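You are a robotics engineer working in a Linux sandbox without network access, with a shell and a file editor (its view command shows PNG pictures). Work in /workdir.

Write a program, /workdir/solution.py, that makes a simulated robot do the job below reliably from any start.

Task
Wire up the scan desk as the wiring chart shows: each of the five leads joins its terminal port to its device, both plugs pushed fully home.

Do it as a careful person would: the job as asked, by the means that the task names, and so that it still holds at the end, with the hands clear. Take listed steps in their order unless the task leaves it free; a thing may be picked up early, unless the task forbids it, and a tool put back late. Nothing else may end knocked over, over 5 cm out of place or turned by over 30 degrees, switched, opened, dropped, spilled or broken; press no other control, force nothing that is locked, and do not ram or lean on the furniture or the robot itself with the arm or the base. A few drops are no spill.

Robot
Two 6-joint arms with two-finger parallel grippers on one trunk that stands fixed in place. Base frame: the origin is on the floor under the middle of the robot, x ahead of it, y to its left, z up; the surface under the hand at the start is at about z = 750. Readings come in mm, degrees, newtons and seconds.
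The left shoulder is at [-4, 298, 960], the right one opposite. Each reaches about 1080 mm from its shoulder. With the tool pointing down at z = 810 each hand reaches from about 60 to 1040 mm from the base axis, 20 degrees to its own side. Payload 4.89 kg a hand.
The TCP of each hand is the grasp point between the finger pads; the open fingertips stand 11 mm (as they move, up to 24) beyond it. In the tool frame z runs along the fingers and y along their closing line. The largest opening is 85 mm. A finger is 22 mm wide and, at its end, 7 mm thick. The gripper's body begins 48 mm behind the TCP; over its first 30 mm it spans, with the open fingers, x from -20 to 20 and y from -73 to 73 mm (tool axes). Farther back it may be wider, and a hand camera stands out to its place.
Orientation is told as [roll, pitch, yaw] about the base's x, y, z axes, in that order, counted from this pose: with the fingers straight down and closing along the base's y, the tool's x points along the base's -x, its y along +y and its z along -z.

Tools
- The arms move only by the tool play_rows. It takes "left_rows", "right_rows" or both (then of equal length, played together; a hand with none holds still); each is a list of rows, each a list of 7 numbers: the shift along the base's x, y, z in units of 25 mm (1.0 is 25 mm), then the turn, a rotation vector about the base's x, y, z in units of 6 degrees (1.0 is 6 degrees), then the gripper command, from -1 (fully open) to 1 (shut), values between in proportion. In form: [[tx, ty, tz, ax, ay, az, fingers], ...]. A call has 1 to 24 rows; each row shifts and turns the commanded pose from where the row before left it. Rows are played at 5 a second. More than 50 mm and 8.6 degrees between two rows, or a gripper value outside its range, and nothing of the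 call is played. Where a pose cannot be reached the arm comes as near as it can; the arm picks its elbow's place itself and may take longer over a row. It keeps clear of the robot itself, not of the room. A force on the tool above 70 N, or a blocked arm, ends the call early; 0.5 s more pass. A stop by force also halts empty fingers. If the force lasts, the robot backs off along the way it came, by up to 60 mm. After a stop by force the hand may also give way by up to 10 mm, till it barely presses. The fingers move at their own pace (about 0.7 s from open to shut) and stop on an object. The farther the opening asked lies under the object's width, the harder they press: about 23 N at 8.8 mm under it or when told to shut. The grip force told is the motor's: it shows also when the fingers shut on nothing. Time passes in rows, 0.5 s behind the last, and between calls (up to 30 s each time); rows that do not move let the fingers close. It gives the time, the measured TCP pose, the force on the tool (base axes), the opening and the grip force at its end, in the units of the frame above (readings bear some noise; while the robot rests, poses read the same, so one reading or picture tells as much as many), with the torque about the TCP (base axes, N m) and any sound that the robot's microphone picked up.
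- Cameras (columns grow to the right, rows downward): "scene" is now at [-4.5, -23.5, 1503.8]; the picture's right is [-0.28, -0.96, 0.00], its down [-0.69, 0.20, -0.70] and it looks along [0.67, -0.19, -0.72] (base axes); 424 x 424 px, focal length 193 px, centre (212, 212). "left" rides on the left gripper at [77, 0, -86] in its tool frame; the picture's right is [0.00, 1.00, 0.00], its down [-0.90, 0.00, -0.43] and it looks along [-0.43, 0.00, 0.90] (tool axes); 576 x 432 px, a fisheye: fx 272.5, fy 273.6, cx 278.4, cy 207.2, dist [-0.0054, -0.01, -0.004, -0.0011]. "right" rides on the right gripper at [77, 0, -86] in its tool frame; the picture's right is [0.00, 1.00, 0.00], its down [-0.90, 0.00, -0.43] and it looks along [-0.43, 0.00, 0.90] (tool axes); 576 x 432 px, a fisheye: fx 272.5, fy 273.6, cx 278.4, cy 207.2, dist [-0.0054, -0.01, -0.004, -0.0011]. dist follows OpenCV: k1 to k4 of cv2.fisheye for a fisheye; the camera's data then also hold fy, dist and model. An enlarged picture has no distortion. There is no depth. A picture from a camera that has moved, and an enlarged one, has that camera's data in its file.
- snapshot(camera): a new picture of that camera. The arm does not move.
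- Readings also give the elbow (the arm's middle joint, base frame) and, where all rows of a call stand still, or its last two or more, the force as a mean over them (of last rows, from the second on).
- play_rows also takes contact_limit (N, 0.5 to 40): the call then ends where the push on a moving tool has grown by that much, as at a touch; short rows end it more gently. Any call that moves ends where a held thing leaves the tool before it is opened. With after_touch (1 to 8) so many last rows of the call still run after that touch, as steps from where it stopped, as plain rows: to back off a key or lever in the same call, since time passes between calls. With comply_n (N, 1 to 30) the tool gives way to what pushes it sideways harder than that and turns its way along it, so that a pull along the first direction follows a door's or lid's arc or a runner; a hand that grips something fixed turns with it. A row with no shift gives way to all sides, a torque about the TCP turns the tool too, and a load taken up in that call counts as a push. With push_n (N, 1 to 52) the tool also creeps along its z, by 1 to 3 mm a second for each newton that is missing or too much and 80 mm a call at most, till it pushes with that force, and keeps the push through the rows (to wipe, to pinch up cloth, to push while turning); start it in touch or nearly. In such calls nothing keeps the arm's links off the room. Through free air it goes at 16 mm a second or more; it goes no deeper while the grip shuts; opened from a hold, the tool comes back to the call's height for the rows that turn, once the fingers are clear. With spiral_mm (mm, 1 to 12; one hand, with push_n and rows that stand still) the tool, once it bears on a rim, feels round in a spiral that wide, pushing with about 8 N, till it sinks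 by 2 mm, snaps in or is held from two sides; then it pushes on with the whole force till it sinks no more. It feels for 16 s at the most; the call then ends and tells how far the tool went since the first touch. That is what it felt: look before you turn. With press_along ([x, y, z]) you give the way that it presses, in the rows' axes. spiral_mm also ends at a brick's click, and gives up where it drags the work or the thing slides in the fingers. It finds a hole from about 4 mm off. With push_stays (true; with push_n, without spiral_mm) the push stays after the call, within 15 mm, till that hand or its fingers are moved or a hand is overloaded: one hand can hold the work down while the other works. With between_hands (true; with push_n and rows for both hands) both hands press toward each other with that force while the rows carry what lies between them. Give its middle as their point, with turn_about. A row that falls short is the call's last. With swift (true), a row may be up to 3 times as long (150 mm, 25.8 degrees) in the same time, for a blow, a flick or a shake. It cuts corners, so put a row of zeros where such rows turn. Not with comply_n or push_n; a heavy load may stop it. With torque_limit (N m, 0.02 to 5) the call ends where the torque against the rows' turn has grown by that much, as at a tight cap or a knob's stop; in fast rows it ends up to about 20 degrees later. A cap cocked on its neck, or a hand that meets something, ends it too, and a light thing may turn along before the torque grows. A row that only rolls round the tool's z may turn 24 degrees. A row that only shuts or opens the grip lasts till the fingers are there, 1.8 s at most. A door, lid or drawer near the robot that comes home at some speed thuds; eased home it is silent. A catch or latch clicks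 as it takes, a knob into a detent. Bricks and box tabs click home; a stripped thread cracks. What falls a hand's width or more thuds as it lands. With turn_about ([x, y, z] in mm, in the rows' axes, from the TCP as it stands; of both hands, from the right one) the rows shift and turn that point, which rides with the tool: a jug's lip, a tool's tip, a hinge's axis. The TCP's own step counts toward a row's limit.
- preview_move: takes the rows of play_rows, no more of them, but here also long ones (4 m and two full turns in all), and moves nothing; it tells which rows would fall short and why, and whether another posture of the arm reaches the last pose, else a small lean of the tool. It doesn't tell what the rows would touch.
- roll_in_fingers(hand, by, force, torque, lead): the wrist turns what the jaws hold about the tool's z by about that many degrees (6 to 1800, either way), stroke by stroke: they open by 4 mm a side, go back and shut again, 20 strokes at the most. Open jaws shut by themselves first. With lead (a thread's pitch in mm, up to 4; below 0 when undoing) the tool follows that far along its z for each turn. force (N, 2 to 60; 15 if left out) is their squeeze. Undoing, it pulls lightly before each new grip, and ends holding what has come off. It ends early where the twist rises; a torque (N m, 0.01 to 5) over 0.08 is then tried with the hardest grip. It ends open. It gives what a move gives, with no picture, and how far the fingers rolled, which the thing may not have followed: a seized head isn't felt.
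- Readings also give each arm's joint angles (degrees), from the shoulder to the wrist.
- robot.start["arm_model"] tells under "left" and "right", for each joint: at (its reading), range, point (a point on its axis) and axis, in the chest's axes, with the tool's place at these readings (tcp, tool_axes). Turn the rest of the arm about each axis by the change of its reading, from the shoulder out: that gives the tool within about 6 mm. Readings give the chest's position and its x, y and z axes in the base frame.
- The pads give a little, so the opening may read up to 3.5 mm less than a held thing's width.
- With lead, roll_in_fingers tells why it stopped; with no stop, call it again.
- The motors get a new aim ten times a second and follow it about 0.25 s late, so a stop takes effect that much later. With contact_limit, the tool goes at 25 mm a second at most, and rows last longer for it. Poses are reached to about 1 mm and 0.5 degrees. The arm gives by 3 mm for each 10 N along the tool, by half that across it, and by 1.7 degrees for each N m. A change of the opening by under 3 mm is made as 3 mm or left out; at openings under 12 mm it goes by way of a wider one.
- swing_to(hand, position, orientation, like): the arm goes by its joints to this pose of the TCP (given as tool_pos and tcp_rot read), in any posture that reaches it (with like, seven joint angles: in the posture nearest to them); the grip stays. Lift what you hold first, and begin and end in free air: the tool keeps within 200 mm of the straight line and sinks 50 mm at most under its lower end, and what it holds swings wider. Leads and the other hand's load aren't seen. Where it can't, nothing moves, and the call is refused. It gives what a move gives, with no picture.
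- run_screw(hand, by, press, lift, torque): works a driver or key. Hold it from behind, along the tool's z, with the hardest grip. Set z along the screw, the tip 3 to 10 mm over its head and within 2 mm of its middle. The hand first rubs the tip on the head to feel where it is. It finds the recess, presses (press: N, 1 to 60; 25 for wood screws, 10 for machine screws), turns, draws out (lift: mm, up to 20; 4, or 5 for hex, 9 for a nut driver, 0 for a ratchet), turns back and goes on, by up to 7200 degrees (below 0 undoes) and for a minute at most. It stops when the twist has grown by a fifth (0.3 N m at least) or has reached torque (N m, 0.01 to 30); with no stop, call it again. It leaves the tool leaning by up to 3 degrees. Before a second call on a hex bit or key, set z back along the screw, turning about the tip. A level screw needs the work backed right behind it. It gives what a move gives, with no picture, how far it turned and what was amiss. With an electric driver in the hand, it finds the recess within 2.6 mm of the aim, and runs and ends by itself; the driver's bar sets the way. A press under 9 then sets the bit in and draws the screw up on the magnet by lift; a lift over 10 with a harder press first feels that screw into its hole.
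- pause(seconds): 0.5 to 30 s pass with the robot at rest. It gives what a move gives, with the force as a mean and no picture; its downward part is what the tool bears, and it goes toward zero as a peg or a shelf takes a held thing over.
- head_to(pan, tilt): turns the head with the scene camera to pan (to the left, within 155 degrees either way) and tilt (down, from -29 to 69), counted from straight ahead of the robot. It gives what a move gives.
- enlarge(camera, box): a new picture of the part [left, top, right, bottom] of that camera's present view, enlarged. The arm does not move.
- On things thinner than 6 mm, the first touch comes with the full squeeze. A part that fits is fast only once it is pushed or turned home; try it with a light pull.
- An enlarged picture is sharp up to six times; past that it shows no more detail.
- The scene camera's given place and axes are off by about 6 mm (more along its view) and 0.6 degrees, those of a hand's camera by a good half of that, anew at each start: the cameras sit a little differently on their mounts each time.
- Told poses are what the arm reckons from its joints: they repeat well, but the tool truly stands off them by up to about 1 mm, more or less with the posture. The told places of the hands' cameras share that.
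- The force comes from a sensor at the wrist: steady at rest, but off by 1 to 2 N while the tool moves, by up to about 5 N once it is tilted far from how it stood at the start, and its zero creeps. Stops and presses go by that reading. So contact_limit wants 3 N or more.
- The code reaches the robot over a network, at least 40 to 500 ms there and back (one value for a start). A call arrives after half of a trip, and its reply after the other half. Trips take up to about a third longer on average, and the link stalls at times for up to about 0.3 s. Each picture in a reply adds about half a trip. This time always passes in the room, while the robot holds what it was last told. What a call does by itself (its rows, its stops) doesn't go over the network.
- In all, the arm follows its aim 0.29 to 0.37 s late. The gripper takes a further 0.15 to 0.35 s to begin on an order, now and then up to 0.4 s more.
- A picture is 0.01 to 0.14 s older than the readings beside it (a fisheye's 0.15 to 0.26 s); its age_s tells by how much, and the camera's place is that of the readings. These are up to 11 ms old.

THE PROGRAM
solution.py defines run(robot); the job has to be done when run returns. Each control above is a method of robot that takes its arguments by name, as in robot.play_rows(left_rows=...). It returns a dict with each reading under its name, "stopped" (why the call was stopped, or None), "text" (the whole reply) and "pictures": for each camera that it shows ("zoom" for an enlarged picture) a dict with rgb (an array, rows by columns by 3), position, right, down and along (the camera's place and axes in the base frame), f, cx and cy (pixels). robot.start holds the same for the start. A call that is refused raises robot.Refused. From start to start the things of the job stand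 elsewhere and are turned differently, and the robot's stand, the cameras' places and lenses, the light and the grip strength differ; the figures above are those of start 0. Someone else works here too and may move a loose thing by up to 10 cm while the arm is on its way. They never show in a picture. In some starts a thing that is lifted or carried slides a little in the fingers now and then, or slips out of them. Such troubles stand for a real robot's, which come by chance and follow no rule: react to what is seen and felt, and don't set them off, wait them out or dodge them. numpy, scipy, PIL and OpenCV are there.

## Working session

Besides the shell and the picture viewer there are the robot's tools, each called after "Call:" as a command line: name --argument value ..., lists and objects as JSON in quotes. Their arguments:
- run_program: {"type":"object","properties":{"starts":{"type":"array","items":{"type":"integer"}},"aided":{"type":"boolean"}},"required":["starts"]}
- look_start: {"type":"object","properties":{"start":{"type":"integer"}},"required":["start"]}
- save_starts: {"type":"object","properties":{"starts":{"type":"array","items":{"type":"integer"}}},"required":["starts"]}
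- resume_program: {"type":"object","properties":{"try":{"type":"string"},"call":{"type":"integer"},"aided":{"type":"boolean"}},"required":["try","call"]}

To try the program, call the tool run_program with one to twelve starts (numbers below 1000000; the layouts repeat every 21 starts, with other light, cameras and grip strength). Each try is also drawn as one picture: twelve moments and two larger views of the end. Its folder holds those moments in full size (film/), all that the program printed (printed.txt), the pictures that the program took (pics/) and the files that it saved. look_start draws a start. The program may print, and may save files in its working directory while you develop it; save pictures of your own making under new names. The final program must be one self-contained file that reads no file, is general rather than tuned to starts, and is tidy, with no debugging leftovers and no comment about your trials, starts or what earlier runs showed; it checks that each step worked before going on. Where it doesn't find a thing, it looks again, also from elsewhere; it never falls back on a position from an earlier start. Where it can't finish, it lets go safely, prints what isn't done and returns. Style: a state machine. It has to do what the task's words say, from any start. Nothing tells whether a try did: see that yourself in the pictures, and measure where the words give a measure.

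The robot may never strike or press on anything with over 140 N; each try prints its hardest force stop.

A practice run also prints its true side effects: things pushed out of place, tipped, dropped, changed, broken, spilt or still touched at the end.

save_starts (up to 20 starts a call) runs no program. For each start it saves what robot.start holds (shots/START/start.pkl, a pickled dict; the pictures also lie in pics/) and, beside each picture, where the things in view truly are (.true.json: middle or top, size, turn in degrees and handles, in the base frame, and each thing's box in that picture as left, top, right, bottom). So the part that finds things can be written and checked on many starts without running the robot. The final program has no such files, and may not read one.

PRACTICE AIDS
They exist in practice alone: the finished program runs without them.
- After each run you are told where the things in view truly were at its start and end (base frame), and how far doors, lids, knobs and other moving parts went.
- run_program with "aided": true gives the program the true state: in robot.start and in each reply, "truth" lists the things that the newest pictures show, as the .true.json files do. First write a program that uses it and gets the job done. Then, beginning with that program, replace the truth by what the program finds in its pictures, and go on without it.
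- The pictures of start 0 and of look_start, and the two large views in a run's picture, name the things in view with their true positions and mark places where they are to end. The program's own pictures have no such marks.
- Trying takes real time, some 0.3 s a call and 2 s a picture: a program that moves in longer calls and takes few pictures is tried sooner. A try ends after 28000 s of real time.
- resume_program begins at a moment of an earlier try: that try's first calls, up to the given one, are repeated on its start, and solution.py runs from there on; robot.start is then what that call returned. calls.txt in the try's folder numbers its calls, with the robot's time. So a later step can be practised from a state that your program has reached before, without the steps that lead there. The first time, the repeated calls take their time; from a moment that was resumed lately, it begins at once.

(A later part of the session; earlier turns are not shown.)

```bash
cd /workdir && sed -n 1240,1620p solution.py
```

```text
    def harm(self, task, later):
        """How bad it is to do a task before another, whose plug may have to be moved away first, or is lifted along."""
        if task is later:
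            return 0.0
        neighbours = sum(np.linalg.norm(task.socket.place - socket.place) < 60 for socket in self.sockets)
        swept, near = (task.sweeps(task.side_of(later), later.plug.middle, margin) for margin in (45.0, 130.0))
        return swept * (neighbours ** 2 + 3 * later.lifts(task)) + (1 - swept) * 3 * task.lifts(later) + 0.1 * near

    def choose(self):
        """Pick what to do next: look at a plug that may have come loose, or take up a new one."""
        self.setbacks = 0
        sockets = [socket for socket in self.sockets if socket.failures < self.MOST_FAILURES]
        waiting = [socket for socket in sockets if not socket.filled]
        pops = sum(arm.heard.count("pop") for arm in self.arms)
        if pops > self.pops or not (waiting or self.checked):
            self.pops, self.checked = pops, True
            for socket in sockets:
                socket.home = False
        doubted = [socket for socket in sockets if socket.filled and not socket.home]
        tasks = [Task(lead, socket, plug, self.strips)
                 for lead in self.leads for socket, plug in lead.pairs() if socket in waiting and not doubted]
        if not doubted and not waiting:
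            return self.finish
        if not tasks:
            self.socket = min(doubted or waiting, key=lambda socket: np.linalg.norm(socket.place - self.arm.position))
            self.lead = self.lead_of(self.socket)
            return self.check_socket if doubted else self.search

        task = tasks[best_first(np.array([[self.harm(task, later) for later in tasks] for task in tasks]),
                                [0.3 * task.socket.failures + np.linalg.norm(task.socket.place - task.plug.place) / 1000
                                 for task in tasks])]
        swept = [other for other in tasks if other is not task and other.socket.clearings < self.MOST_CLEARINGS
                 and task.sweeps(task.side_of(other), other.plug.middle, 45.0) > 0.6]
        self.in_the_way = None
        if swept:
            farthest = max(swept, key=lambda other: abs(other.plug.middle[1] - task.plug.middle[1]))
            self.in_the_way, task = partial(task.sweeps, task.side_of(farthest), margin=55.0), farthest
            task.socket.clearings += 1
        self.lead, self.socket, self.plug = task.lead, task.socket, task.plug
        self.shifts, self.checked = 0, False
        return self.inspect

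    def inspect(self):
        """Look at the plug from two sides, and decide whether it can be taken as it lies."""
        lead, able = self.lead, self.arms_for(self.seated(self.socket))
        near = self.arms_for(Plug.lying(lead.kind, self.plug.place, 0.0))
        if not able or not near:
            lead.misses.append(self.plug.middle)
            raise Trouble("the plug or its socket is out of reach")
        self.put_to_work(next((arm for arm in near if arm in able), near[0]))
        side = self.viewing_side()

        wide = self.look_down(self.plug.middle - 15 * self.inward, self.plug.heading, 14 * side, 310, 130)
        found = self.loose_plugs(wide, lead, self.plug.middle, (320, 320))
        lead.note(found + [(0.6, plug) for plug in lead.loose if not wide.shows(plug.middle, 60) and all(
            np.linalg.norm(plug.middle - other.middle) > 40 for _, other in found)])
        rough = next((plug for socket, plug in lead.pairs() if socket is self.socket), None)
        if rough is None or not wide.shows(rough.middle):
            lead.misses.append(self.plug.middle)
            raise Trouble("the plug is not where it was seen")

        close = self.look_down(rough.tail, rough.heading, -18 * side, 200, 68)
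        self.plug, share = fit_loose_plug([wide, close], lead, rough)
        lead.loose = [plug for plug in lead.loose if plug is not rough]
        if share < 0.35:
            lead.misses.append(rough.middle)
            raise Trouble("what was taken for the plug doesn't have its shape")
        lead.loose.append(self.plug)
        self.clutter = Clutter([wide, close], self.plug, lead, self.leads)
        may_take = self.arm in able and not self.in_the_way and share > 0.5
        if not (may_take and self.free_hold()):
            behind = self.look_down(self.plug.at(-85 * X), self.plug.heading, -4 * side, 310, 150)
            self.clutter = Clutter([behind, wide, close], self.plug, lead, self.leads)
        self.hold = self.free_hold() if may_take else None
        if self.hold:
            return self.take
        self.shifts += 1
        if self.shifts > self.MOST_SHIFTS:
            raise Trouble("the plug can't be laid free")
        return self.straighten if self.plug.on_its_side and self.shifts % 2 else self.shift_plug

    def free_hold(self):
        """A working hold on the plug for which there is room, or None."""
        plug, cover = self.plug, self.clutter.cover(36)
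        askew = abs(plug.heading) > MOST_YAW or abs(plug.axes[2, 0]) > 0.3 or plug.breadth > plug.kind.body[1] + 2.2
        if askew or plug.on_its_side or np.any(cover > -plug.kind.body[0]):
            return None
        return next((hold for hold in working_holds(plug) if self.clutter.crowding(hold) <= 3
                     and self.possible(self.arm, hold.position, hold.axes)), None)

    def hover(self, hold, points):
        """Stop over a hold, for a last look at some points."""
        self.arm.opening = self.WORK_OPENING
        self.travel(self.arm, *hold.backed(self.HOVER), rest=2)
        return self.arm.look(points)

    def close_on(self, hold):
        """Go from over a hold into it, feeling for things in the way, and shut the fingers."""
        arm, ahead = self.arm, hold.axes[:, 2]
        arm.opening = hold.opening
        arm.move(hold.backed(self.HOVER - 4), rest=3)
        touched = (arm.feel(hold.backed(6)[0] - arm.aim, 4.0, pace=5.0)
                   or arm.feel((9 if hold.on_cable else 6) * ahead, 3.5, pace=1.5))
        if touched:
            if (hold.position - arm.position) @ ahead > 2.0:
                raise Trouble("the fingers met something on their way down")
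            arm.shift(0.6 * Z)
        elif hold.on_cable:
            arm.shift(-2 * ahead)
        arm.grip(0.0)

    def take(self):
        """Grip the plug for plugging in, and see how it sits between the fingers."""
        arm, plug = self.arm, self.plug
        view = self.hover(self.hold, plug.at(body_corners(plug.kind, -14.0)))
        now, share = fit_plug([view], self.lead, plug, ON_THE_DESK, (3.0, 1.5, 1.0))
        if share < 0.4 or np.linalg.norm(now.middle - plug.middle) > 3:
            raise Trouble("the plug is no longer where it was")
        self.hold.position += now.middle - plug.middle
        self.close_on(self.hold)
        # The pads have centred the plug and squared it up.
        pitch = -np.degrees(np.arcsin(plug.axes[2, 0]))
        self.held = Plug(plug.kind, plug.place, turn(0, pitch, heading_of(-arm.axes[:, 0]))).seen_from(
            arm.position, arm.axes)
        self.held_look, self.pokes, self.socket.filled = self.held, 0, False
        self.lead.loose = [other for other in self.lead.loose if other is not plug]
        self.held_look = self.see_held(least_slip=2.0)[1]
        return self.carry

    def pinch(self, hold):
        """Grip the lead in a hold that is only for shifting it, after a last look whether it is still there."""
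        view = self.hover(hold, grid(hold.point, X, Y, (50, 50), 50))
        patch = grid(hold.point, hold.axes[:, 1], hold.axes[:, 0], (hold.width + 6, 10), 0.5)
        across = view.sample(patch, view.coloured([self.lead.colour])).mean(axis=0)
        if across.sum() < 3:
            raise Trouble("the lead is no longer where it was")
        hold.position += (across @ patch.mean(axis=0) / across.sum() - hold.point) * hold.on_cable
        self.close_on(hold)
        if not 1.0 < self.arm.width < hold.width + 5:
            raise Trouble(f"the fingers shut to {self.arm.width:.1f} mm, not on the lead")

    def straighten(self):
        """What keeps a plug on its side is a kink in its cable. Squeeze that out between the pads."""
        hold = kink_hold(self.plug, trace_cable(self.clutter.views[-1:], self.lead, self.plug, 80))
        if not hold or self.clutter.crowding(hold) > 12 or not self.possible(self.arm, hold.position, hold.axes):
            return self.shift_plug
        self.pinch(hold)
        self.let_go()
        return self.inspect

    def best_shift(self, hold, room):
        """The way to shift the plug to where it lies well, with room around it and out of other cables' way.

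        Returns the hand's shift, its turn and the plug's new pose, or None.
        """
        plug, able = self.plug, self.arms_for(self.seated(self.socket))
        lanes = [(self.lead_of(socket), socket) for socket in self.sockets
                 if socket.filled or (self.in_the_way and socket is not self.socket)]
        others = np.array([other.middle[1] for lead in self.leads for other in lead.loose if other is not plug]
                          + [socket.place[1] for socket in self.sockets if socket.filled])
        anchors = [socket.place for socket in self.lead.sockets if socket.filled]
        tether = 370 - np.linalg.norm(hold.point - plug.middle) / 2
        hooked = self.shifts > 1 and not hold.on_cable      # a cable that came along slides off if the plug goes ahead
        farthest = max(-35, self.depth(plug.nose) - 20)
        best, choice = -np.inf, None
        for shift, angle, goal in ways_to_shift(plug, hold):
            y = goal.middle[1]
            if not (-270 < self.depth(goal.tail) and self.depth(goal.nose) < farthest
                    and self.sockets[-1].place[1] - 40 < y < self.sockets[0].place[1] + 60):
                continue
            merit = (min(room(goal.at(np.linspace(-goal.kind.body[0] - 6, 4, 6)[:, None] * X)).min(), 34.0)
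                     - 0.04 * np.linalg.norm(shift) - 0.05 * abs(angle) - 0.3 * max(abs(goal.heading) - 50, 0)
                     - 0.15 * max(self.depth(goal.nose) + 75, 0) + 0.3 * hooked * min(shift @ plug.axes[:, 0], 30)
                     - 6 * np.sum((others - y) * (others - plug.middle[1]) < 0)
                     - 0.3 * sum(max(np.linalg.norm(hold.point + shift - anchor) - tether, 0) for anchor in anchors))
            if merit <= best:
                continue
            arms = self.arms_for(goal)
            merit -= 10 * sum(within(abs(lead.beside_lane(socket, goal.middle)), 45) for lead, socket in lanes)
            merit -= 40 * self.in_the_way(goal.middle) if self.in_the_way else 0
            merit -= 50 * (self.arm not in arms) + 20 * all(arm not in able for arm in arms)
            merit -= 0.1 * abs(y - self.socket.place[1]) * (self.arm not in able)
            if merit > best and hold.on_cable:
                merit -= min(0.1 * self.clutter.crowding_along(hold, shift), 40)
            if merit > best and all(self.possible(self.arm, *hold.moved(shift + rise * Z, angle), mind_desk=False)
                                    for rise in (0, 55)):
                best, choice = merit, (shift, angle, goal)
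        return choice

    def plan_shift(self):
        """A hold with room that is near the plug's middle, and the way to go with it. Failures bring others up."""
        cable = trace_cable(self.clutter.views, self.lead, self.plug, 200)
        holds = [hold for hold in moving_holds(self.plug, cable) if self.clutter.views[0].shows(hold.point, 40)
                 and self.possible(self.arm, hold.position + Z, hold.axes)]
        crowding = np.array([self.clutter.crowding(hold) for hold in holds])
        costs = crowding + [np.linalg.norm(hold.point - self.plug.middle) / 10 + 3 * hold.on_cable + (hold.floor > 0)
                            + 16 * (1 + hold.axes[2, 2]) + 10 * abs(hold.axes[2, 1]) for hold in holds]
        order = [index for index in np.argsort(costs) if crowding[index] <= 12 + 12 * self.socket.failures]
        good = sum(costs[index] < costs[order[0]] + 8 for index in order)
        room = self.clutter.room_map(cable)
        for index in (*np.roll(order[:good], -5 * self.socket.failures), *order[good:good + 10]):
            way = self.best_shift(holds[index], room)
            if way:
                return holds[index], *way
        raise Trouble("there is no room to grip the plug or its cable")

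    def shift_plug(self):
        """Lay a plug that is hemmed in, in the way or lying badly down again where it can be taken."""
        arm, plug = self.arm, self.plug
        hold, shift, angle, goal = self.plan_shift()
        self.pinch(hold)
        end, axes = replace(hold, position=arm.aim).moved(shift, angle)
        lowering = max(hold.clearance - CABLE - 0.5, 0)
        if hold.on_cable:
            rise = 42.0 if self.clutter.crowding_along(hold, shift) > 40 else 11.0
            arm.drag((arm.aim - rise * hold.axes[:, 2], hold.axes), (end + rise * Z, axes))
        else:
            clear = arm.aim + 3 * Z - 35 * plug.axes[:, 0] * np.any(self.clutter.cover(40) > -plug.kind.body[0])
            arm.move((clear, hold.axes), (clear - (55 - lowering / 2) * hold.axes[:, 2], hold.axes),
                     (end + (53 - lowering / 2) * Z, axes), (end + (12 - lowering) * Z, axes), pace=16.0)
        arm.feel((end[2] + 0.5 - lowering - arm.aim[2]) * Z, 4.0)
        self.let_go()
        self.lead.loose = [goal if other is plug else other for other in self.lead.loose]
        self.plug = goal
        return self.overview if self.in_the_way else self.inspect

    # -- states: plugging in

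    def tool_for(self, plug):
        """The pose of the hand that puts the held plug in this pose."""
        axes = plug.axes @ self.held.axes.T
        return plug.place - axes @ self.held.place, axes

    def lift_to(self, goal):
        """Take the held plug up, over the other leads and down to a pose."""
        arm = self.arm
        poses = [self.held.carried_to(arm.aim, arm.aim_axes), Plug(goal.kind, goal.place.copy(), goal.axes)]
        clear = arm.aim - max(self.depth(poses[0].nose) + 3, 0) * self.inward
        for plug in poses:
            plug.place -= max(self.depth(plug.nose) + 45, 0) * self.inward
            plug.place[2] = self.socket.place[2] + 22
        arm.move((clear, arm.aim_axes), (clear + 15 * Z, arm.aim_axes), *map(self.tool_for, (*poses, goal)),
                 pace=20.0, rest=2)

    def carry(self):
        self.lift_to(self.seated(self.socket, self.STANDOFF))
        return self.aim

    def see_held(self, least_slip, also=()):
        """Look at the held plug and allow for a slip. Returns the view, and the pose that its outline gives."""
        arm, before = self.arm, self.held_look
        if abs(arm.width - before.kind.body[1]) > 1.5:
            raise Trouble(f"the fingers are {arm.width:.1f} mm apart, which is not the plug's width")
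        plug = before.carried_to(arm.position, arm.axes)
        view = arm.look(np.vstack([plug.at(body_corners(plug.kind, -12.0)), *also]))
        self.held.place[1] = before.place[1] = arm.finger_middle(view)
        plug, share = fit_plug([view], self.lead, before.carried_to(arm.position, arm.axes), IN_THE_FINGERS)
        now = plug.seen_from(arm.position, arm.axes) if share > 0.35 else before
        if max(np.linalg.norm(now.nose - before.nose), np.linalg.norm(now.middle - before.middle)) > least_slip:
            self.held = self.held.seen_from(before.place, before.axes).carried_to(now.place, now.axes)
            self.held_look = now
        return view, now

    def aim(self):
        """See the plug and the hole in one picture, and bring the plug's nose right before the hole."""
        arm, socket = self.arm, self.socket
        view, _ = self.see_held(least_slip=0.8, also=[socket.place + 10 * Z])
        score, hole, _ = match_socket(view, socket.place, self.inward, [socket.kind], 2.5,
                                      np.array(socket.kind.hole) + 4)
        goal, (left, up) = self.seated(socket, 2.5), self.POKES[self.pokes]
        if score > 0.92 and np.linalg.norm(hole - socket.place) < 2.0:
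            goal.place += hole - socket.place
        goal.place += left * goal.axes[:, 1] + up * Z
        position, axes = self.tool_for(goal)
        arm.move((position - 3 * self.inward, axes), pace=6.0, rest=1)
        arm.move((position, axes), rest=1)
        return self.press

    def push(self):
        """Push toward the sockets in small steps, giving way sideways, until it gets hard; then ease off.

        The plate around a hole stops a plug dead, while in the hole it goes on against growing resistance.
        Returns whether it is in the hole, and whether it snapped home.
        """
        arm, zero = self.arm, self.arm.force
        snaps, step, met, in_hole = arm.heard.count("snap"), 4.5 * self.inward, np.inf, False
        for _ in range(18):
            arm.play([(step / 2, STILL)] * 2)
            load = arm.force - zero
            force, depth = -load @ self.inward, self.depth(arm.position + arm.axes @ FINGER_CORNER)
            met = min(met, depth) if force > 3.5 else met
            in_hole, snapped = in_hole or depth > met + 1.5, arm.heard.count("snap") > snaps
            if depth > -1.5 or force > (27 if in_hole and not snapped else 13):
                break
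            sideways = load + force * self.inward
            step = 1.5 * self.inward + (sideways - np.clip(sideways, -2, 2)) / (3 * STIFFNESS)
        arm.move((arm.aim - max(force - 3, 0) / STIFFNESS * self.inward, arm.aim_axes))
        return in_hole or snapped, snapped

    def let_go(self):
        self.held = None
        self.arm.grip(max(self.arm.width + 9, 16.0))
        self.arm.shift(-45 * self.arm.aim_axes[:, 2], pace=15.0)

    def press(self):
        """Push the plug into its socket. If it meets the plate instead, draw back and aim again."""
        arm = self.arm
        in_hole, snapped = self.push()
        if in_hole:
            self.socket.filled, self.socket.home = True, snapped
            self.let_go()
            return self.overview
        depth = self.depth(self.held.carried_to(arm.position, arm.axes).nose)
        arm.shift(-(depth + self.STANDOFF) * self.inward, pace=5.0, rest=2)
        self.pokes += 1
        if abs(depth - 1.0) > 3.2:
            raise Trouble("the plug has slid along the fingers")
        if self.pokes == len(self.POKES):
            raise Trouble("the plug doesn't go into the hole")
        return self.aim

    def check_socket(self):
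        """See whether the socket's plug is there, and fully home."""
        socket, seat = self.socket, self.seated(self.socket)
        self.put_to_work(self.arms_for(seat)[0])
        for roll in (0, 15, -15):
            view = self.look_down(seat.middle, 0.0, roll, 200, 40)
            self.plug, share = fit_plug([view], self.lead, seat, IN_A_SOCKET, (8.0, 5.0, 3.0, 1.5, 1.0))
            if share > 0.45:
                socket.home = self.depth(self.plug.place) > (-2.5 if socket.redone else -1.3)
                return self.choose if socket.home else self.take_again
        socket.filled = False
        socket.failures += 1
        self.lead.loose.append(Plug.lying(socket.kind, self.seated(socket, 0.0).place, seat.heading))
        return self.overview

    def take_again(self):
        """A plug that sticks out of its socket is drawn out and put in anew."""
        self.socket.failures += 1
        self.socket.redone, self.checked = True, False
        self.hold = working_holds(self.plug)[0]
        return self.take

    # -- states: after trouble, and at the end

    def recover(self):
        """Lay back what the hand holds and get clear, then start over with the plug."""
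        arm = self.arm
        if not self.leads:
            return self.survey
        if self.socket:
            self.socket.failures += 1
        if self.held and self.setbacks == 1:
            plug = self.held.carried_to(arm.position, arm.axes)
            if arm.width > 2 and plug.place[2] > DESK_Z + 20:
                plug = Plug.lying(plug.kind, self.plug.place - max(self.depth(self.plug.nose) + 20, 0) * self.inward,
                                  self.plug.heading)
                self.lift_to(Plug(plug.kind, plug.place + 15 * Z, plug.axes))
                arm.feel(-15 * Z, 4.0)
            self.lead.loose.append(Plug.lying(plug.kind, plug.place, plug.heading))
        if arm.opening == 0:
            self.let_go()
        elif arm.aim[2] < DESK_Z + 100 and self.setbacks == 1:
            arm.shift(-45 * arm.aim_axes[:, 2], pace=15.0)
        return self.overview

    def finish(self):
        if not self.leads:
            print("Not done: the sockets and the chart could not be made out, so nothing is plugged in.")
        for lead in self.leads:
            count = sum(not socket.home for socket in lead.sockets)
            if count:
                print(f"Not done: {count} plug(s) of the lead in row {lead.row} of the chart are not seen to be home.")
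        for arm in self.arms:
            self.park(arm)
        return None


def run(robot):
    Job(robot).run()
```

```bash
cd /workdir && cat dev/build.py; head -3 src/70_work.py | cat -A | cut -c1-80; tail -3 src/60_job.py | cat -A | cut -c1-80
```

```text
import glob,sys,re
mode=sys.argv[1] if len(sys.argv)>1 else 'lib'
s=''.join(open(f).read() for f in sorted(glob.glob('/workdir/src/*.py')))
if mode=='final':
    s=''.join(l for l in s.splitlines(True) if not l.rstrip().endswith('# DBG'))
    open('/workdir/solution.py','w').write(s)
else:
    s+='\n'+open('/workdir/dev/dbg.py').read()
    open('/workdir/dev/sol.py','w').write(s)
    if mode!='lib':
        if mode!='dev': s+='\n'+open(mode).read()
        open('/workdir/solution.py','w').write(s)
    # -- states: taking up a plug$
$
    def harm(self, task, later):$
                if self.lead.loose:$
                    return self.choose$
        return self.overview$
```

```bash
cd /workdir && echo "" >> src/60_job.py && python dev/build.py final && python -m py_compile solution.py && grep -n -B2 "# -- states" solution.py | head -40; grep -c "open(" solution.py; md5sum solution.py; cp solution.py dev/final_028.py
```

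```text
1111-                if self.depth(plug.middle) < 5 and all(np.linalg.norm(plug.middle - place) > 25 for place in taken)]
1112-
1113:    # -- states: getting to know the desk
--
1237-        return self.overview
1238-
1239:    # -- states: taking up a plug
--
1465-        return self.overview if self.in_the_way else self.inspect
1466-
1467:    # -- states: plugging in
--
1582-        return self.take
1583-
1584:    # -- states: after trouble, and at the end
0
c377e576ef4c40e833962dbe478f54e6  solution.py
```

Call:
run_program --starts '[115,118,123,72,79,126,65,68,78,80,83,64]' --aided false

```text
start 115: the program ran to its end; ended at 797 s after 504 calls; force stops 0; side effects: none; picture: runs/028_start115/film.png
truly, at the start (base frame, mm): green lead middle [711.0, 88.0, 752.0]; green plug middle [853.0, 76.0, 755.0], turned -108.0 degrees; green plug middle [833.0, 13.0, 755.0], turned -108.0 degrees; blue lead middle [684.0, -29.0, 754.0]; blue plug middle [818.0, -73.0, 755.0], turned -121.0 degrees; blue plug middle [786.0, -130.0, 755.0], turned -127.0 degrees; red lead middle [717.0, -217.0, 753.0]; red plug middle [854.0, -170.0, 755.0], turned -87.0 degrees; red plug middle [855.0, -236.0, 755.0], turned -88.0 degrees; yellow lead middle [662.0, -326.0, 754.0]; yellow plug middle [802.0, -303.0, 757.0], turned -96.0 degrees; yellow plug middle [801.0, -373.0, 757.0], turned -95.0 degrees; purple lead middle [712.0, -419.0, 753.0]; purple plug middle [857.0, -425.0, 755.0], turned -104.0 degrees; purple plug middle [839.0, -489.0, 755.0], turned -107.0 degrees
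truly, at the end (base frame, mm): green lead middle [777.0, -28.0, 771.0]; green plug middle [901.0, 124.0, 793.0], turned -90.0 degrees; green plug middle [900.0, -185.0, 793.0], turned -90.0 degrees; blue lead middle [764.0, -71.0, 767.0]; blue plug middle [900.0, -20.0, 793.0], turned -90.0 degrees; blue plug middle [900.0, -140.0, 793.0], turned -90.0 degrees; red lead middle [765.0, -311.0, 768.0]; red plug middle [900.0, -230.0, 793.0], turned -90.0 degrees; yellow lead middle [781.0, -420.0, 768.0]; yellow plug middle [902.0, -276.0, 793.0], turned -90.0 degrees; yellow plug middle [902.0, -518.0, 793.0], turned -90.0 degrees; purple lead middle [784.0, -471.0, 771.0]; purple plug middle [903.0, -320.0, 793.0], turned -90.0 degrees; purple plug middle [903.0, -642.0, 793.0], turned -90.0 degrees
inspect: the plug can't be laid free

start 118: the program ran to its end; ended at 763 s after 480 calls; force stops 0; side effects: none; picture: runs/028_start118/film.png
truly, at the start (base frame, mm): green lead middle [700.0, -36.0, 753.0]; green plug middle [795.0, 73.0, 755.0], turned -57.0 degrees; green plug middle [831.0, 15.0, 755.0], turned -52.0 degrees; blue lead middle [708.0, -100.0, 754.0]; blue plug middle [854.0, -88.0, 755.0], turned -97.0 degrees; red lead middle [691.0, -202.0, 753.0]; red plug middle [830.0, -223.0, 755.0], turned -107.0 degrees; red plug middle [809.0, -285.0, 755.0], turned -109.0 degrees; yellow lead middle [669.0, -531.0, 755.0]; yellow plug middle [759.0, -419.0, 756.0], turned -61.0 degrees; yellow plug middle [801.0, -473.0, 756.0], turned -50.0 degrees; purple lead middle [650.0, -562.0, 753.0]; purple plug middle [787.0, -523.0, 756.0], turned -71.0 degrees; purple plug middle [792.0, -595.0, 756.0], turned -94.0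 degrees
truly, at the end (base frame, mm): green lead middle [778.0, -79.0, 769.0]; green plug middle [900.0, 75.0, 793.0], turned -90.0 degrees; green plug middle [900.0, -235.0, 794.0], turned -90.0 degrees; blue lead middle [764.0, -138.0, 768.0]; blue plug middle [900.0, -70.0, 793.0], turned -90.0 degrees; blue plug middle [900.0, -190.0, 793.0], turned -90.0 degrees; red lead middle [765.0, -377.0, 769.0]; red plug middle [900.0, -280.0, 793.0], turned -90.0 degrees; red plug middle [900.0, -460.0, 793.0], turned -90.0 degrees; yellow lead middle [768.0, -447.0, 767.0]; yellow plug middle [902.0, -325.0, 793.0], turned -90.0 degrees; yellow plug middle [903.0, -567.0, 793.0], turned -90.0 degrees; purple lead middle [779.0, -532.0, 770.0]; purple plug middle [903.0, -370.0, 793.0], turned -89.0 degrees; purple plug middle [903.0, -692.0, 793.0], turned -90.0 degrees

start 123: the program ran to its end; ended at 834 s after 477 calls; force stops 0; side effects: none; picture: runs/028_start123/film.png
truly, at the start (base frame, mm): green lead middle [582.0, -9.0, 746.0]; green plug middle [712.0, 47.0, 755.0], turned -80.0 degrees; green plug middle [723.0, -18.0, 755.0], turned -80.0 degrees; blue lead middle [665.0, -188.0, 753.0]; blue plug middle [764.0, -84.0, 755.0], turned -62.0 degrees; blue plug middle [796.0, -141.0, 755.0], turned -62.0 degrees; red lead middle [695.0, -314.0, 755.0]; red plug middle [811.0, -230.0, 755.0], turned -67.0 degrees; red plug middle [836.0, -291.0, 755.0], turned -69.0 degrees; yellow lead middle [673.0, -345.0, 754.0]; yellow plug middle [821.0, -385.0, 757.0], turned -107.0 degrees; yellow plug middle [776.0, -425.0, 756.0], turned -117.0 degrees; purple lead middle [638.0, -568.0, 752.0]; purple plug middle [782.0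, -578.0, 755.0], turned -107.0 degrees; purple plug middle [763.0, -641.0, 755.0], turned -107.0 degrees
truly, at the end (base frame, mm): green lead middle [778.0, -79.0, 768.0]; green plug middle [901.0, 74.0, 793.0], turned -90.0 degrees; green plug middle [900.0, -235.0, 793.0], turned -90.0 degrees; blue lead middle [805.0, -208.0, 771.0]; blue plug middle [900.0, -70.0, 793.0], turned -90.0 degrees; blue plug middle [900.0, -190.0, 793.0], turned -90.0 degrees; red lead middle [778.0, -324.0, 767.0]; red plug middle [900.0, -280.0, 793.0], turned -90.0 degrees; red plug middle [900.0, -460.0, 793.0], turned -90.0 degrees; yellow lead middle [819.0, -412.0, 772.0]; yellow plug middle [902.0, -325.0, 794.0], turned -90.0 degrees; yellow plug middle [902.0, -567.0, 793.0], turned -91.0 degrees; purple lead middle [780.0, -533.0, 768.0]; purple plug middle [903.0, -370.0, 793.0], turned -90.0 degrees; purple plug middle [903.0, -692.0, 793.0], turned -90.0 degrees

start 72: the program ran to its end; ended at 719 s after 468 calls; force stops 0; side effects: none; picture: runs/028_start72/film.png
truly, at the start (base frame, mm): green lead middle [711.0, 79.0, 752.0]; green plug middle [853.0, 65.0, 755.0], turned -109.0 degrees; green plug middle [831.0, 2.0, 755.0], turned -109.0 degrees; blue lead middle [696.0, -208.0, 752.0]; blue plug middle [795.0, -105.0, 755.0], turned -58.0 degrees; blue plug middle [830.0, -161.0, 755.0], turned -58.0 degrees; red lead middle [689.0, -282.0, 755.0]; red plug middle [829.0, -307.0, 755.0], turned -89.0 degrees; yellow lead middle [695.0, -382.0, 754.0]; yellow plug middle [846.0, -359.0, 756.0], turned -90.0 degrees; yellow plug middle [823.0, -422.0, 757.0], turned -90.0 degrees; purple lead middle [718.0, -488.0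, 753.0]; purple plug middle [859.0, -463.0, 755.0], turned -93.0 degrees; purple plug middle [857.0, -528.0, 755.0], turned -93.0 degrees
truly, at the end (base frame, mm): green lead middle [777.0, -79.0, 771.0]; green plug middle [900.0, 74.0, 793.0], turned -90.0 degrees; green plug middle [900.0, -235.0, 793.0], turned -90.0 degrees; blue lead middle [764.0, -126.0, 767.0]; blue plug middle [900.0, -70.0, 793.0], turned -90.0 degrees; blue plug middle [900.0, -190.0, 793.0], turned -90.0 degrees; red lead middle [764.0, -362.0, 767.0]; red plug middle [900.0, -461.0, 793.0], turned -90.0 degrees; yellow lead middle [793.0, -415.0, 773.0]; yellow plug middle [902.0, -325.0, 793.0], turned -90.0 degrees; yellow plug middle [902.0, -567.0, 793.0], turned -91.0 degrees; purple lead middle [788.0, -542.0, 772.0]; purple plug middle [903.0, -371.0, 793.0], turned -90.0 degrees; purple plug middle [903.0, -692.0, 793.0], turned -90.0 degrees

start 79: the program ran to its end; ended at 666 s after 448 calls; force stops 0; side effects: none; picture: runs/028_start79/film.png
truly, at the start (base frame, mm): green lead middle [589.0, 1.0, 748.0]; green plug middle [715.0, 65.0, 755.0], turned -77.0 degrees; green plug middle [731.0, 1.0, 755.0], turned -77.0 degrees; blue lead middle [650.0, -131.0, 754.0]; blue plug middle [783.0, -88.0, 755.0], turned -83.0 degrees; blue plug middle [793.0, -153.0, 755.0], turned -89.0 degrees; red lead middle [719.0, -141.0, 752.0]; red plug middle [857.0, -138.0, 755.0], turned -104.0 degrees; red plug middle [850.0, -204.0, 755.0], turned -101.0 degrees; yellow lead middle [673.0, -414.0, 752.0]; yellow plug middle [817.0, -409.0, 756.0], turned -101.0 degrees; yellow plug middle [804.0, -473.0, 756.0], turned -101.0 degrees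; purple lead middle [725.0, -576.0, 752.0]; purple plug middle [868.0, -557.0, 755.0], turned -95.0 degrees; purple plug middle [862.0, -622.0, 755.0], turned -95.0 degrees
truly, at the end (base frame, mm): green lead middle [778.0, -79.0, 769.0]; green plug middle [901.0, 74.0, 793.0], turned -90.0 degrees; green plug middle [900.0, -235.0, 793.0], turned -90.0 degrees; blue lead middle [779.0, -177.0, 769.0]; blue plug middle [900.0, -70.0, 793.0], turned -90.0 degrees; blue plug middle [900.0, -190.0, 793.0], turned -90.0 degrees; red lead middle [765.0, -359.0, 768.0]; red plug middle [900.0, -280.0, 793.0], turned -90.0 degrees; red plug middle [900.0, -461.0, 793.0], turned -90.0 degrees; yellow lead middle [769.0, -443.0, 767.0]; yellow plug middle [902.0, -326.0, 793.0], turned -90.0 degrees; yellow plug middle [902.0, -567.0, 793.0], turned -90.0 degrees; purple lead middle [779.0, -534.0, 770.0]; purple plug middle [903.0, -370.0, 793.0], turned -90.0 degrees; purple plug middle [903.0, -692.0, 793.0], turned -90.0 degrees

start 126: the program ran to its end; ended at 768 s after 469 calls; force stops 0; side effects: none; picture: runs/028_start126/film.png
truly, at the start (base frame, mm): green lead middle [646.0, -17.0, 752.0]; green plug middle [785.0, 14.0, 755.0], turned -91.0 degrees; green plug middle [784.0, -52.0, 755.0], turned -91.0 degrees; blue lead middle [724.0, -22.0, 756.0]; blue plug middle [869.0, -18.0, 755.0], turned -102.0 degrees; blue plug middle [856.0, -83.0, 755.0], turned -102.0 degrees; red lead middle [721.0, -179.0, 752.0]; red plug middle [830.0, -270.0, 755.0], turned -117.0 degrees; yellow lead middle [704.0, -471.0, 752.0]; yellow plug middle [786.0, -363.0, 756.0], turned -60.0 degrees; yellow plug middle [846.0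, -412.0, 756.0], turned -52.0 degrees; purple lead middle [700.0, -504.0, 754.0]; purple plug middle [844.0, -505.0, 756.0], turned -105.0 degrees; purple plug middle [828.0, -574.0, 755.0], turned -103.0 degrees
truly, at the end (base frame, mm): green lead middle [778.0, -28.0, 769.0]; green plug middle [901.0, 125.0, 793.0], turned -90.0 degrees; green plug middle [901.0, -185.0, 793.0], turned -90.0 degrees; blue lead middle [761.0, -89.0, 770.0]; blue plug middle [900.0, -20.0, 792.0], turned -90.0 degrees; blue plug middle [900.0, -140.0, 793.0], turned -90.0 degrees; red lead middle [765.0, -325.0, 768.0]; red plug middle [901.0, -230.0, 793.0], turned -90.0 degrees; red plug middle [901.0, -410.0, 793.0], turned -90.0 degrees; yellow lead middle [768.0, -400.0, 768.0]; yellow plug middle [903.0, -275.0, 793.0], turned -90.0 degrees; yellow plug middle [903.0, -517.0, 793.0], turned -90.0 degrees; purple lead middle [779.0, -483.0, 769.0]; purple plug middle [903.0, -320.0, 793.0], turned -90.0 degrees; purple plug middle [903.0, -642.0, 793.0], turned -90.0 degrees

start 65: the program ran to its end; ended at 674 s after 452 calls; force stops 0; side effects: none; picture: runs/028_start65/film.png
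truly, at the start (base frame, mm): green lead middle [626.0, 85.0, 752.0]; green plug middle [768.0, 74.0, 755.0], turned -108.0 degrees; green plug middle [748.0, 11.0, 755.0], turned -108.0 degrees; blue lead middle [670.0, -69.0, 752.0]; blue plug middle [812.0, -83.0, 755.0], turned -109.0 degrees; blue plug middle [790.0, -145.0, 755.0], turned -109.0 degrees; red lead middle [692.0, -357.0, 753.0]; red plug middle [845.0, -325.0, 755.0], turned -91.0 degrees; red plug middle [813.0, -385.0, 756.0], turned -83.0 degrees; yellow lead middle [713.0, -413.0, 753.0]; yellow plug middle [848.0, -444.0, 756.0], turned -111.0 degrees; yellow plug middle [831.0, -504.0, 756.0], turned -112.0 degrees; purple lead middle [632.0, -624.0, 752.0]; purple plug middle [766.0, -570.0, 755.0], turned -81.0 degrees; purple plug middle [776.0, -635.0, 755.0], turned -81.0 degrees
truly, at the end (base frame, mm): green lead middle [777.0, -79.0, 771.0]; green plug middle [900.0, 74.0, 793.0], turned -90.0 degrees; green plug middle [900.0, -235.0, 793.0], turned -90.0 degrees; blue lead middle [764.0, -122.0, 767.0]; blue plug middle [900.0, -70.0, 793.0], turned -90.0 degrees; blue plug middle [900.0, -191.0, 793.0], turned -90.0 degrees; red lead middle [782.0, -332.0, 769.0]; red plug middle [900.0, -280.0, 793.0], turned -90.0 degrees; red plug middle [900.0, -460.0, 793.0], turned -90.0 degrees; yellow lead middle [770.0, -452.0, 767.0]; yellow plug middle [902.0, -326.0, 793.0], turned -90.0 degrees; yellow plug middle [902.0, -568.0, 793.0], turned -90.0 degrees; purple lead middle [779.0, -534.0, 769.0]; purple plug middle [903.0, -370.0, 793.0], turned -90.0 degrees; purple plug middle [903.0, -692.0, 793.0], turned -90.0 degrees

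start 68: the program ran to its end; ended at 829 s after 470 calls; force stops 0; side effects: none; picture: runs/028_start68/film.png
truly, at the start (base frame, mm): green lead middle [600.0, -34.0, 749.0]; green plug middle [741.0, -27.0, 755.0], turned -101.0 degrees; green plug middle [729.0, -92.0, 755.0], turned -101.0 degrees; blue lead middle [704.0, -98.0, 754.0]; blue plug middle [850.0, -62.0, 755.0], turned -112.0 degrees; blue plug middle [825.0, -123.0, 755.0], turned -112.0 degrees; red lead middle [671.0, -254.0, 752.0]; red plug middle [797.0, -302.0, 755.0], turned -95.0 degrees; yellow lead middle [722.0, -388.0, 752.0]; yellow plug middle [865.0, -366.0, 756.0], turned -91.0 degrees; yellow plug middle [858.0, -432.0, 756.0], turned -96.0 degrees; purple lead middle [601.0, -508.0, 749.0]; purple plug middle [740.0, -472.0, 755.0], turned -88.0 degrees; purple plug middle [742.0, -536.0, 755.0], turned -88.0 degrees
truly, at the end (base frame, mm): green lead middle [778.0, -79.0, 771.0]; green plug middle [900.0, 75.0, 793.0], turned -90.0 degrees; green plug middle [900.0, -235.0, 793.0], turned -90.0 degrees; blue lead middle [771.0, -169.0, 768.0]; blue plug middle [900.0, -70.0, 793.0], turned -90.0 degrees; blue plug middle [900.0, -190.0, 793.0], turned -90.0 degrees; red lead middle [765.0, -377.0, 768.0]; red plug middle [901.0, -280.0, 793.0], turned -90.0 degrees; yellow lead middle [769.0, -450.0, 768.0]; yellow plug middle [903.0, -325.0, 793.0], turned -90.0 degrees; yellow plug middle [903.0, -567.0, 793.0], turned -90.0 degrees; purple lead middle [779.0, -533.0, 770.0]; purple plug middle [903.0, -370.0, 793.0], turned -90.0 degrees; purple plug middle [903.0, -692.0, 793.0], turned -90.0 degrees

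start 78: the program ran to its end; ended at 833 s after 513 calls; force stops 0; side effects: none; picture: runs/028_start78/film.png
truly, at the start (base frame, mm): green lead middle [678.0, 90.0, 752.0]; green plug middle [816.0, 53.0, 755.0], turned -118.0 degrees; green plug middle [784.0, -5.0, 755.0], turned -118.0 degrees; blue lead middle [645.0, -74.0, 752.0]; blue plug middle [785.0, -96.0, 755.0], turned -112.0 degrees; red lead middle [728.0, -111.0, 754.0]; red plug middle [868.0, -129.0, 755.0], turned -108.0 degrees; red plug middle [848.0, -192.0, 755.0], turned -108.0 degrees; yellow lead middle [636.0, -305.0, 752.0]; yellow plug middle [779.0, -287.0, 756.0], turned -96.0 degrees; yellow plug middle [771.0, -353.0, 756.0], turned -96.0 degrees; purple lead middle [660.0, -506.0, 752.0]; purple plug middle [799.0, -465.0, 755.0], turned -87.0 degrees; purple plug middle [803.0, -530.0, 755.0], turned -87.0 degrees
truly, at the end (base frame, mm): green lead middle [778.0, -78.0, 771.0]; green plug middle [901.0, 75.0, 793.0], turned -90.0 degrees; green plug middle [901.0, -235.0, 793.0], turned -90.0 degrees; blue lead middle [764.0, -123.0, 767.0]; blue plug middle [900.0, -70.0, 793.0], turned -90.0 degrees; blue plug middle [900.0, -190.0, 793.0], turned -90.0 degrees; red lead middle [763.0, -370.0, 769.0]; red plug middle [901.0, -280.0, 793.0], turned -90.0 degrees; yellow lead middle [769.0, -450.0, 767.0]; yellow plug middle [903.0, -325.0, 793.0], turned -90.0 degrees; yellow plug middle [903.0, -567.0, 793.0], turned -90.0 degrees; purple lead middle [779.0, -534.0, 769.0]; purple plug middle [903.0, -370.0, 793.0], turned -90.0 degrees; purple plug middle [903.0, -692.0, 793.0], turned -90.0 degrees
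carry: the right arm was stopped: stopped in row 9 (right hand): the held thing left the tool; the commanded pose is now the measured one
straighten: the lead is no longer where it was

start 80: the program ran to its end; ended at 781 s after 475 calls; force stops 0; side effects: none; picture: runs/028_start80/film.png
truly, at the start (base frame, mm): green lead middle [608.0, -59.0, 751.0]; green plug middle [746.0, -24.0, 755.0], turned -89.0 degrees; green plug middle [747.0, -90.0, 755.0], turned -89.0 degrees; blue lead middle [705.0, -187.0, 752.0]; blue plug middle [847.0, -188.0, 755.0], turned -77.0 degrees; red lead middle [704.0, -353.0, 753.0]; red plug middle [799.0, -254.0, 755.0], turned -56.0 degrees; red plug middle [841.0, -302.0, 755.0], turned -63.0 degrees; yellow lead middle [697.0, -413.0, 753.0]; yellow plug middle [841.0, -408.0, 756.0], turned -101.0 degrees; yellow plug middle [825.0, -490.0, 756.0], turned -111.0 degrees; purple lead middle [648.0, -503.0, 754.0]; purple plug middle [774.0, -515.0, 755.0], turned -117.0 degrees; purple plug middle [783.0, -596.0, 755.0], turned -110.0 degrees
truly, at the end (base frame, mm): green lead middle [777.0, -78.0, 771.0]; green plug middle [901.0, 75.0, 793.0], turned -90.0 degrees; green plug middle [901.0, -235.0, 793.0], turned -90.0 degrees; blue lead middle [764.0, -140.0, 767.0]; blue plug middle [900.0, -70.0, 793.0], turned -90.0 degrees; blue plug middle [901.0, -190.0, 793.0], turned -90.0 degrees; red lead middle [784.0, -331.0, 770.0]; red plug middle [901.0, -280.0, 793.0], turned -90.0 degrees; red plug middle [900.0, -460.0, 793.0], turned -90.0 degrees; yellow lead middle [770.0, -450.0, 767.0]; yellow plug middle [903.0, -325.0, 793.0], turned -90.0 degrees; yellow plug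 middle [902.0, -567.0, 793.0], turned -90.0 degrees; purple lead middle [779.0, -533.0, 769.0]; purple plug middle [903.0, -370.0, 793.0], turned -90.0 degrees; purple plug middle [903.0, -692.0, 793.0], turned -90.0 degrees

start 83: the program ran to its end; ended at 634 s after 425 calls; force stops 0; side effects: none; picture: runs/028_start83/film.png
truly, at the start (base frame, mm): green lead middle [717.0, -14.0, 752.0]; green plug middle [839.0, 56.0, 755.0], turned -76.0 degrees; green plug middle [861.0, -7.0, 755.0], turned -74.0 degrees; blue lead middle [729.0, -42.0, 754.0]; blue plug middle [869.0, -65.0, 755.0], turned -111.0 degrees; blue plug middle [847.0, -114.0, 755.0], turned -100.0 degrees; red lead middle [723.0, -310.0, 752.0]; red plug middle [814.0, -201.0, 755.0], turned -53.0 degrees; yellow lead middle [676.0, -478.0, 752.0]; yellow plug middle [817.0, -444.0, 756.0], turned -90.0 degrees; yellow plug middle [817.0, -510.0, 756.0], turned -89.0 degrees; purple lead middle [655.0, -553.0, 754.0]; purple plug middle [790.0, -584.0, 755.0], turned -118.0 degrees; purple plug middle [774.0, -646.0, 755.0], turned -110.0 degrees
truly, at the end (base frame, mm): green lead middle [777.0, -78.0, 771.0]; green plug middle [901.0, 75.0, 793.0], turned -90.0 degrees; green plug middle [901.0, -235.0, 793.0], turned -90.0 degrees; blue lead middle [764.0, -135.0, 767.0]; blue plug middle [901.0, -70.0, 793.0], turned -90.0 degrees; blue plug middle [900.0, -190.0, 793.0], turned -90.0 degrees; red lead middle [764.0, -376.0, 769.0]; red plug middle [900.0, -280.0, 793.0], turned -90.0 degrees; yellow lead middle [769.0, -450.0, 767.0]; yellow plug middle [903.0, -325.0, 793.0], turned -90.0 degrees; yellow plug middle [903.0, -567.0, 793.0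], turned -90.0 degrees; purple lead middle [779.0, -533.0, 770.0]; purple plug middle [903.0, -370.0, 793.0], turned -90.0 degrees; purple plug middle [903.0, -692.0, 793.0], turned -90.0 degrees

start 64: the program ran to its end; ended at 805 s after 407 calls; force stops 0; side effects: none; picture: runs/028_start64/film.png
truly, at the start (base frame, mm): green lead middle [662.0, 104.0, 752.0]; green plug middle [804.0, 97.0, 755.0], turned -106.0 degrees; green plug middle [786.0, 34.0, 755.0], turned -106.0 degrees; blue lead middle [675.0, -154.0, 752.0]; blue plug middle [799.0, -82.0, 755.0], turned -72.0 degrees; blue plug middle [816.0, -146.0, 755.0], turned -75.0 degrees; red lead middle [689.0, -293.0, 752.0]; red plug middle [806.0, -228.0, 755.0], turned -76.0 degrees; red plug middle [842.0, -290.0, 755.0], turned -79.0 degrees; yellow lead middle [723.0, -439.0, 752.0]; yellow plug middle [867.0, -445.0, 756.0], turned -106.0 degrees; yellow plug middle [850.0, -509.0, 756.0], turned -106.0 degrees; purple lead middle [683.0, -609.0, 752.0]; purple plug middle [827.0, -613.0, 755.0], turned -105.0 degrees; purple plug middle [811.0, -676.0, 755.0], turned -105.0 degrees
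truly, at the end (base frame, mm): green lead middle [778.0, -84.0, 771.0]; green plug middle [901.0, 74.0, 793.0], turned -90.0 degrees; green plug middle [900.0, -235.0, 793.0], turned -90.0 degrees; blue lead middle [765.0, -122.0, 767.0]; blue plug middle [900.0, -70.0, 793.0], turned -90.0 degrees; blue plug middle [900.0, -191.0, 793.0], turned -90.0 degrees; red lead middle [765.0, -378.0, 769.0]; red plug middle [900.0, -280.0, 793.0], turned -90.0 degrees; red plug middle [900.0, -460.0, 793.0], turned -90.0 degrees; yellow lead middle [769.0, -443.0, 767.0]; yellow plug middle [902.0, -326.0, 793.0], turned -90.0 degrees; yellow plug middle [902.0, -567.0, 793.0], turned -90.0 degrees; purple lead middle [779.0, -534.0, 770.0]; purple plug middle [903.0, -370.0, 793.0], turned -90.0 degrees; purple plug middle [903.0, -692.0, 793.0], turned -90.0 degrees
```

```bash
cd /workdir && ls runs/028_start115 runs/028_start115/pics | tail -25; ls runs/028_start115/film; cat runs/028_start115/printed.txt; tail -30 runs/028_start115/calls.txt | cut -c1-160
```

```text
501_zoom.png
506_zoom.json
506_zoom.png
508_zoom.json
508_zoom.png
527_zoom.json
527_zoom.png
529_zoom.json
529_zoom.png
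531_zoom.json
531_zoom.png
533_zoom.json
533_zoom.png
535_zoom.json
535_zoom.png
537_zoom.json
537_zoom.png
539_zoom.json
539_zoom.png
541_zoom.json
541_zoom.png
544_zoom.json
544_zoom.png
547_zoom.json
547_zoom.png
00_0s.png
01_30s.png
02_66s.png
03_117s.png
04_170s.png
05_238s.png
06_319s.png
07_442s.png
08_541s.png
09_649s.png
10_718s.png
11_797s.png
inspect: the plug can't be laid free
475 755.5 s play_rows
476 756.6 s play_rows
477 757.8 s play_rows
478 759.0 s play_rows
479 759.9 s play_rows
480 761.9 s play_rows
481 763.3 s play_rows
482 764.8 s play_rows
483 765.0 s enlarge
484 766.9 s play_rows
485 767.0 s enlarge
486 768.7 s play_rows
487 768.9 s enlarge
488 770.5 s play_rows
489 770.7 s enlarge
490 772.2 s play_rows
491 772.4 s enlarge
492 774.0 s play_rows
493 774.2 s enlarge
494 775.8 s play_rows
495 775.9 s enlarge
496 777.8 s play_rows
497 777.9 s enlarge
498 782.9 s play_rows
499 786.8 s play_rows
500 787.0 s enlarge
501 790.6 s play_rows
502 794.0 s play_rows
503 794.1 s enlarge
504 797.2 s play_rows
```

View /workdir/runs/028_start78/film.png

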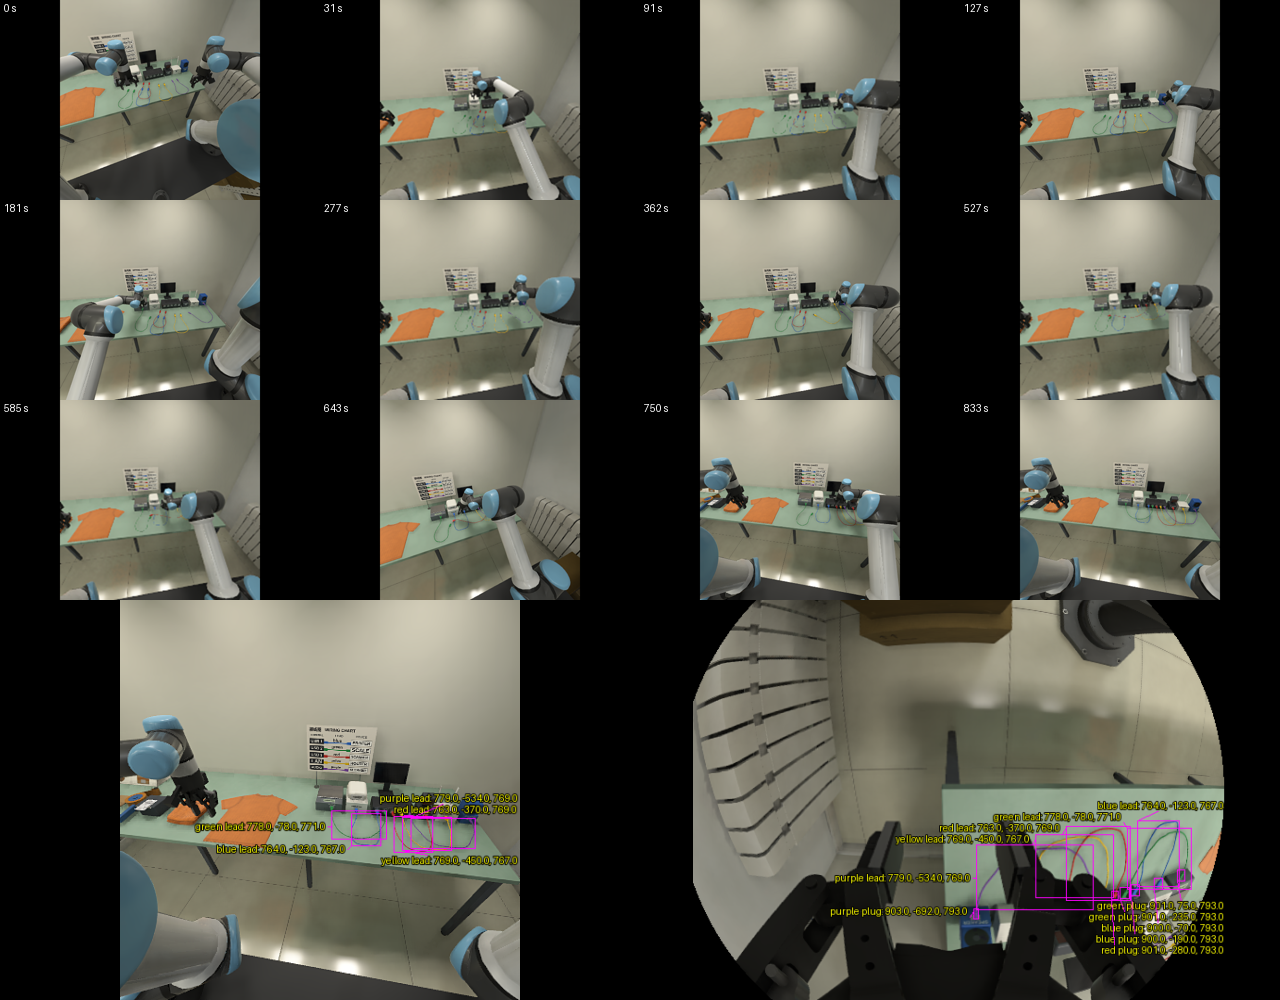

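```bash
cd /workdir && cat > /tmp/red.py <<'E'
import glob,json,cv2,numpy as np
rows=[]
for s in (115,72,68,78,83,80):
    fs=sorted(glob.glob(f'runs/028_start{s}/pics/*_zoom.png'),key=lambda f:int(f.split('/')[-1].split('_')[0]))[-10:]
    tiles=[]
    for f in fs:
        im=cv2.imread(f); h,w=im.shape[:2]
        c=im[h//3:2*h//3,w//2-w//10:w//2+w//10].astype(int)
        red=((c[...,2]>1.8*c[...,1])&(c[...,2]>1.8*c[...,0])&(c[...,2]>70)).mean()
        tiles.append((red,f,im))
    tiles=sorted(tiles,key=lambda t:-t[0])[:2]
    col=[]
    for r,f,im in tiles:
        t=cv2.resize(im,(300,300),interpolation=cv2.INTER_AREA)
        cv2.putText(t,f"{s} {f.split('/')[-1][:3]}",(4,290),0,0.6,(0,255,255),2); col.append(t)
    rows.append(np.vstack(col))
cv2.imwrite('/tmp/red.png',np.hstack(rows))
E
python /tmp/red.py
```

```text
(no output)
```

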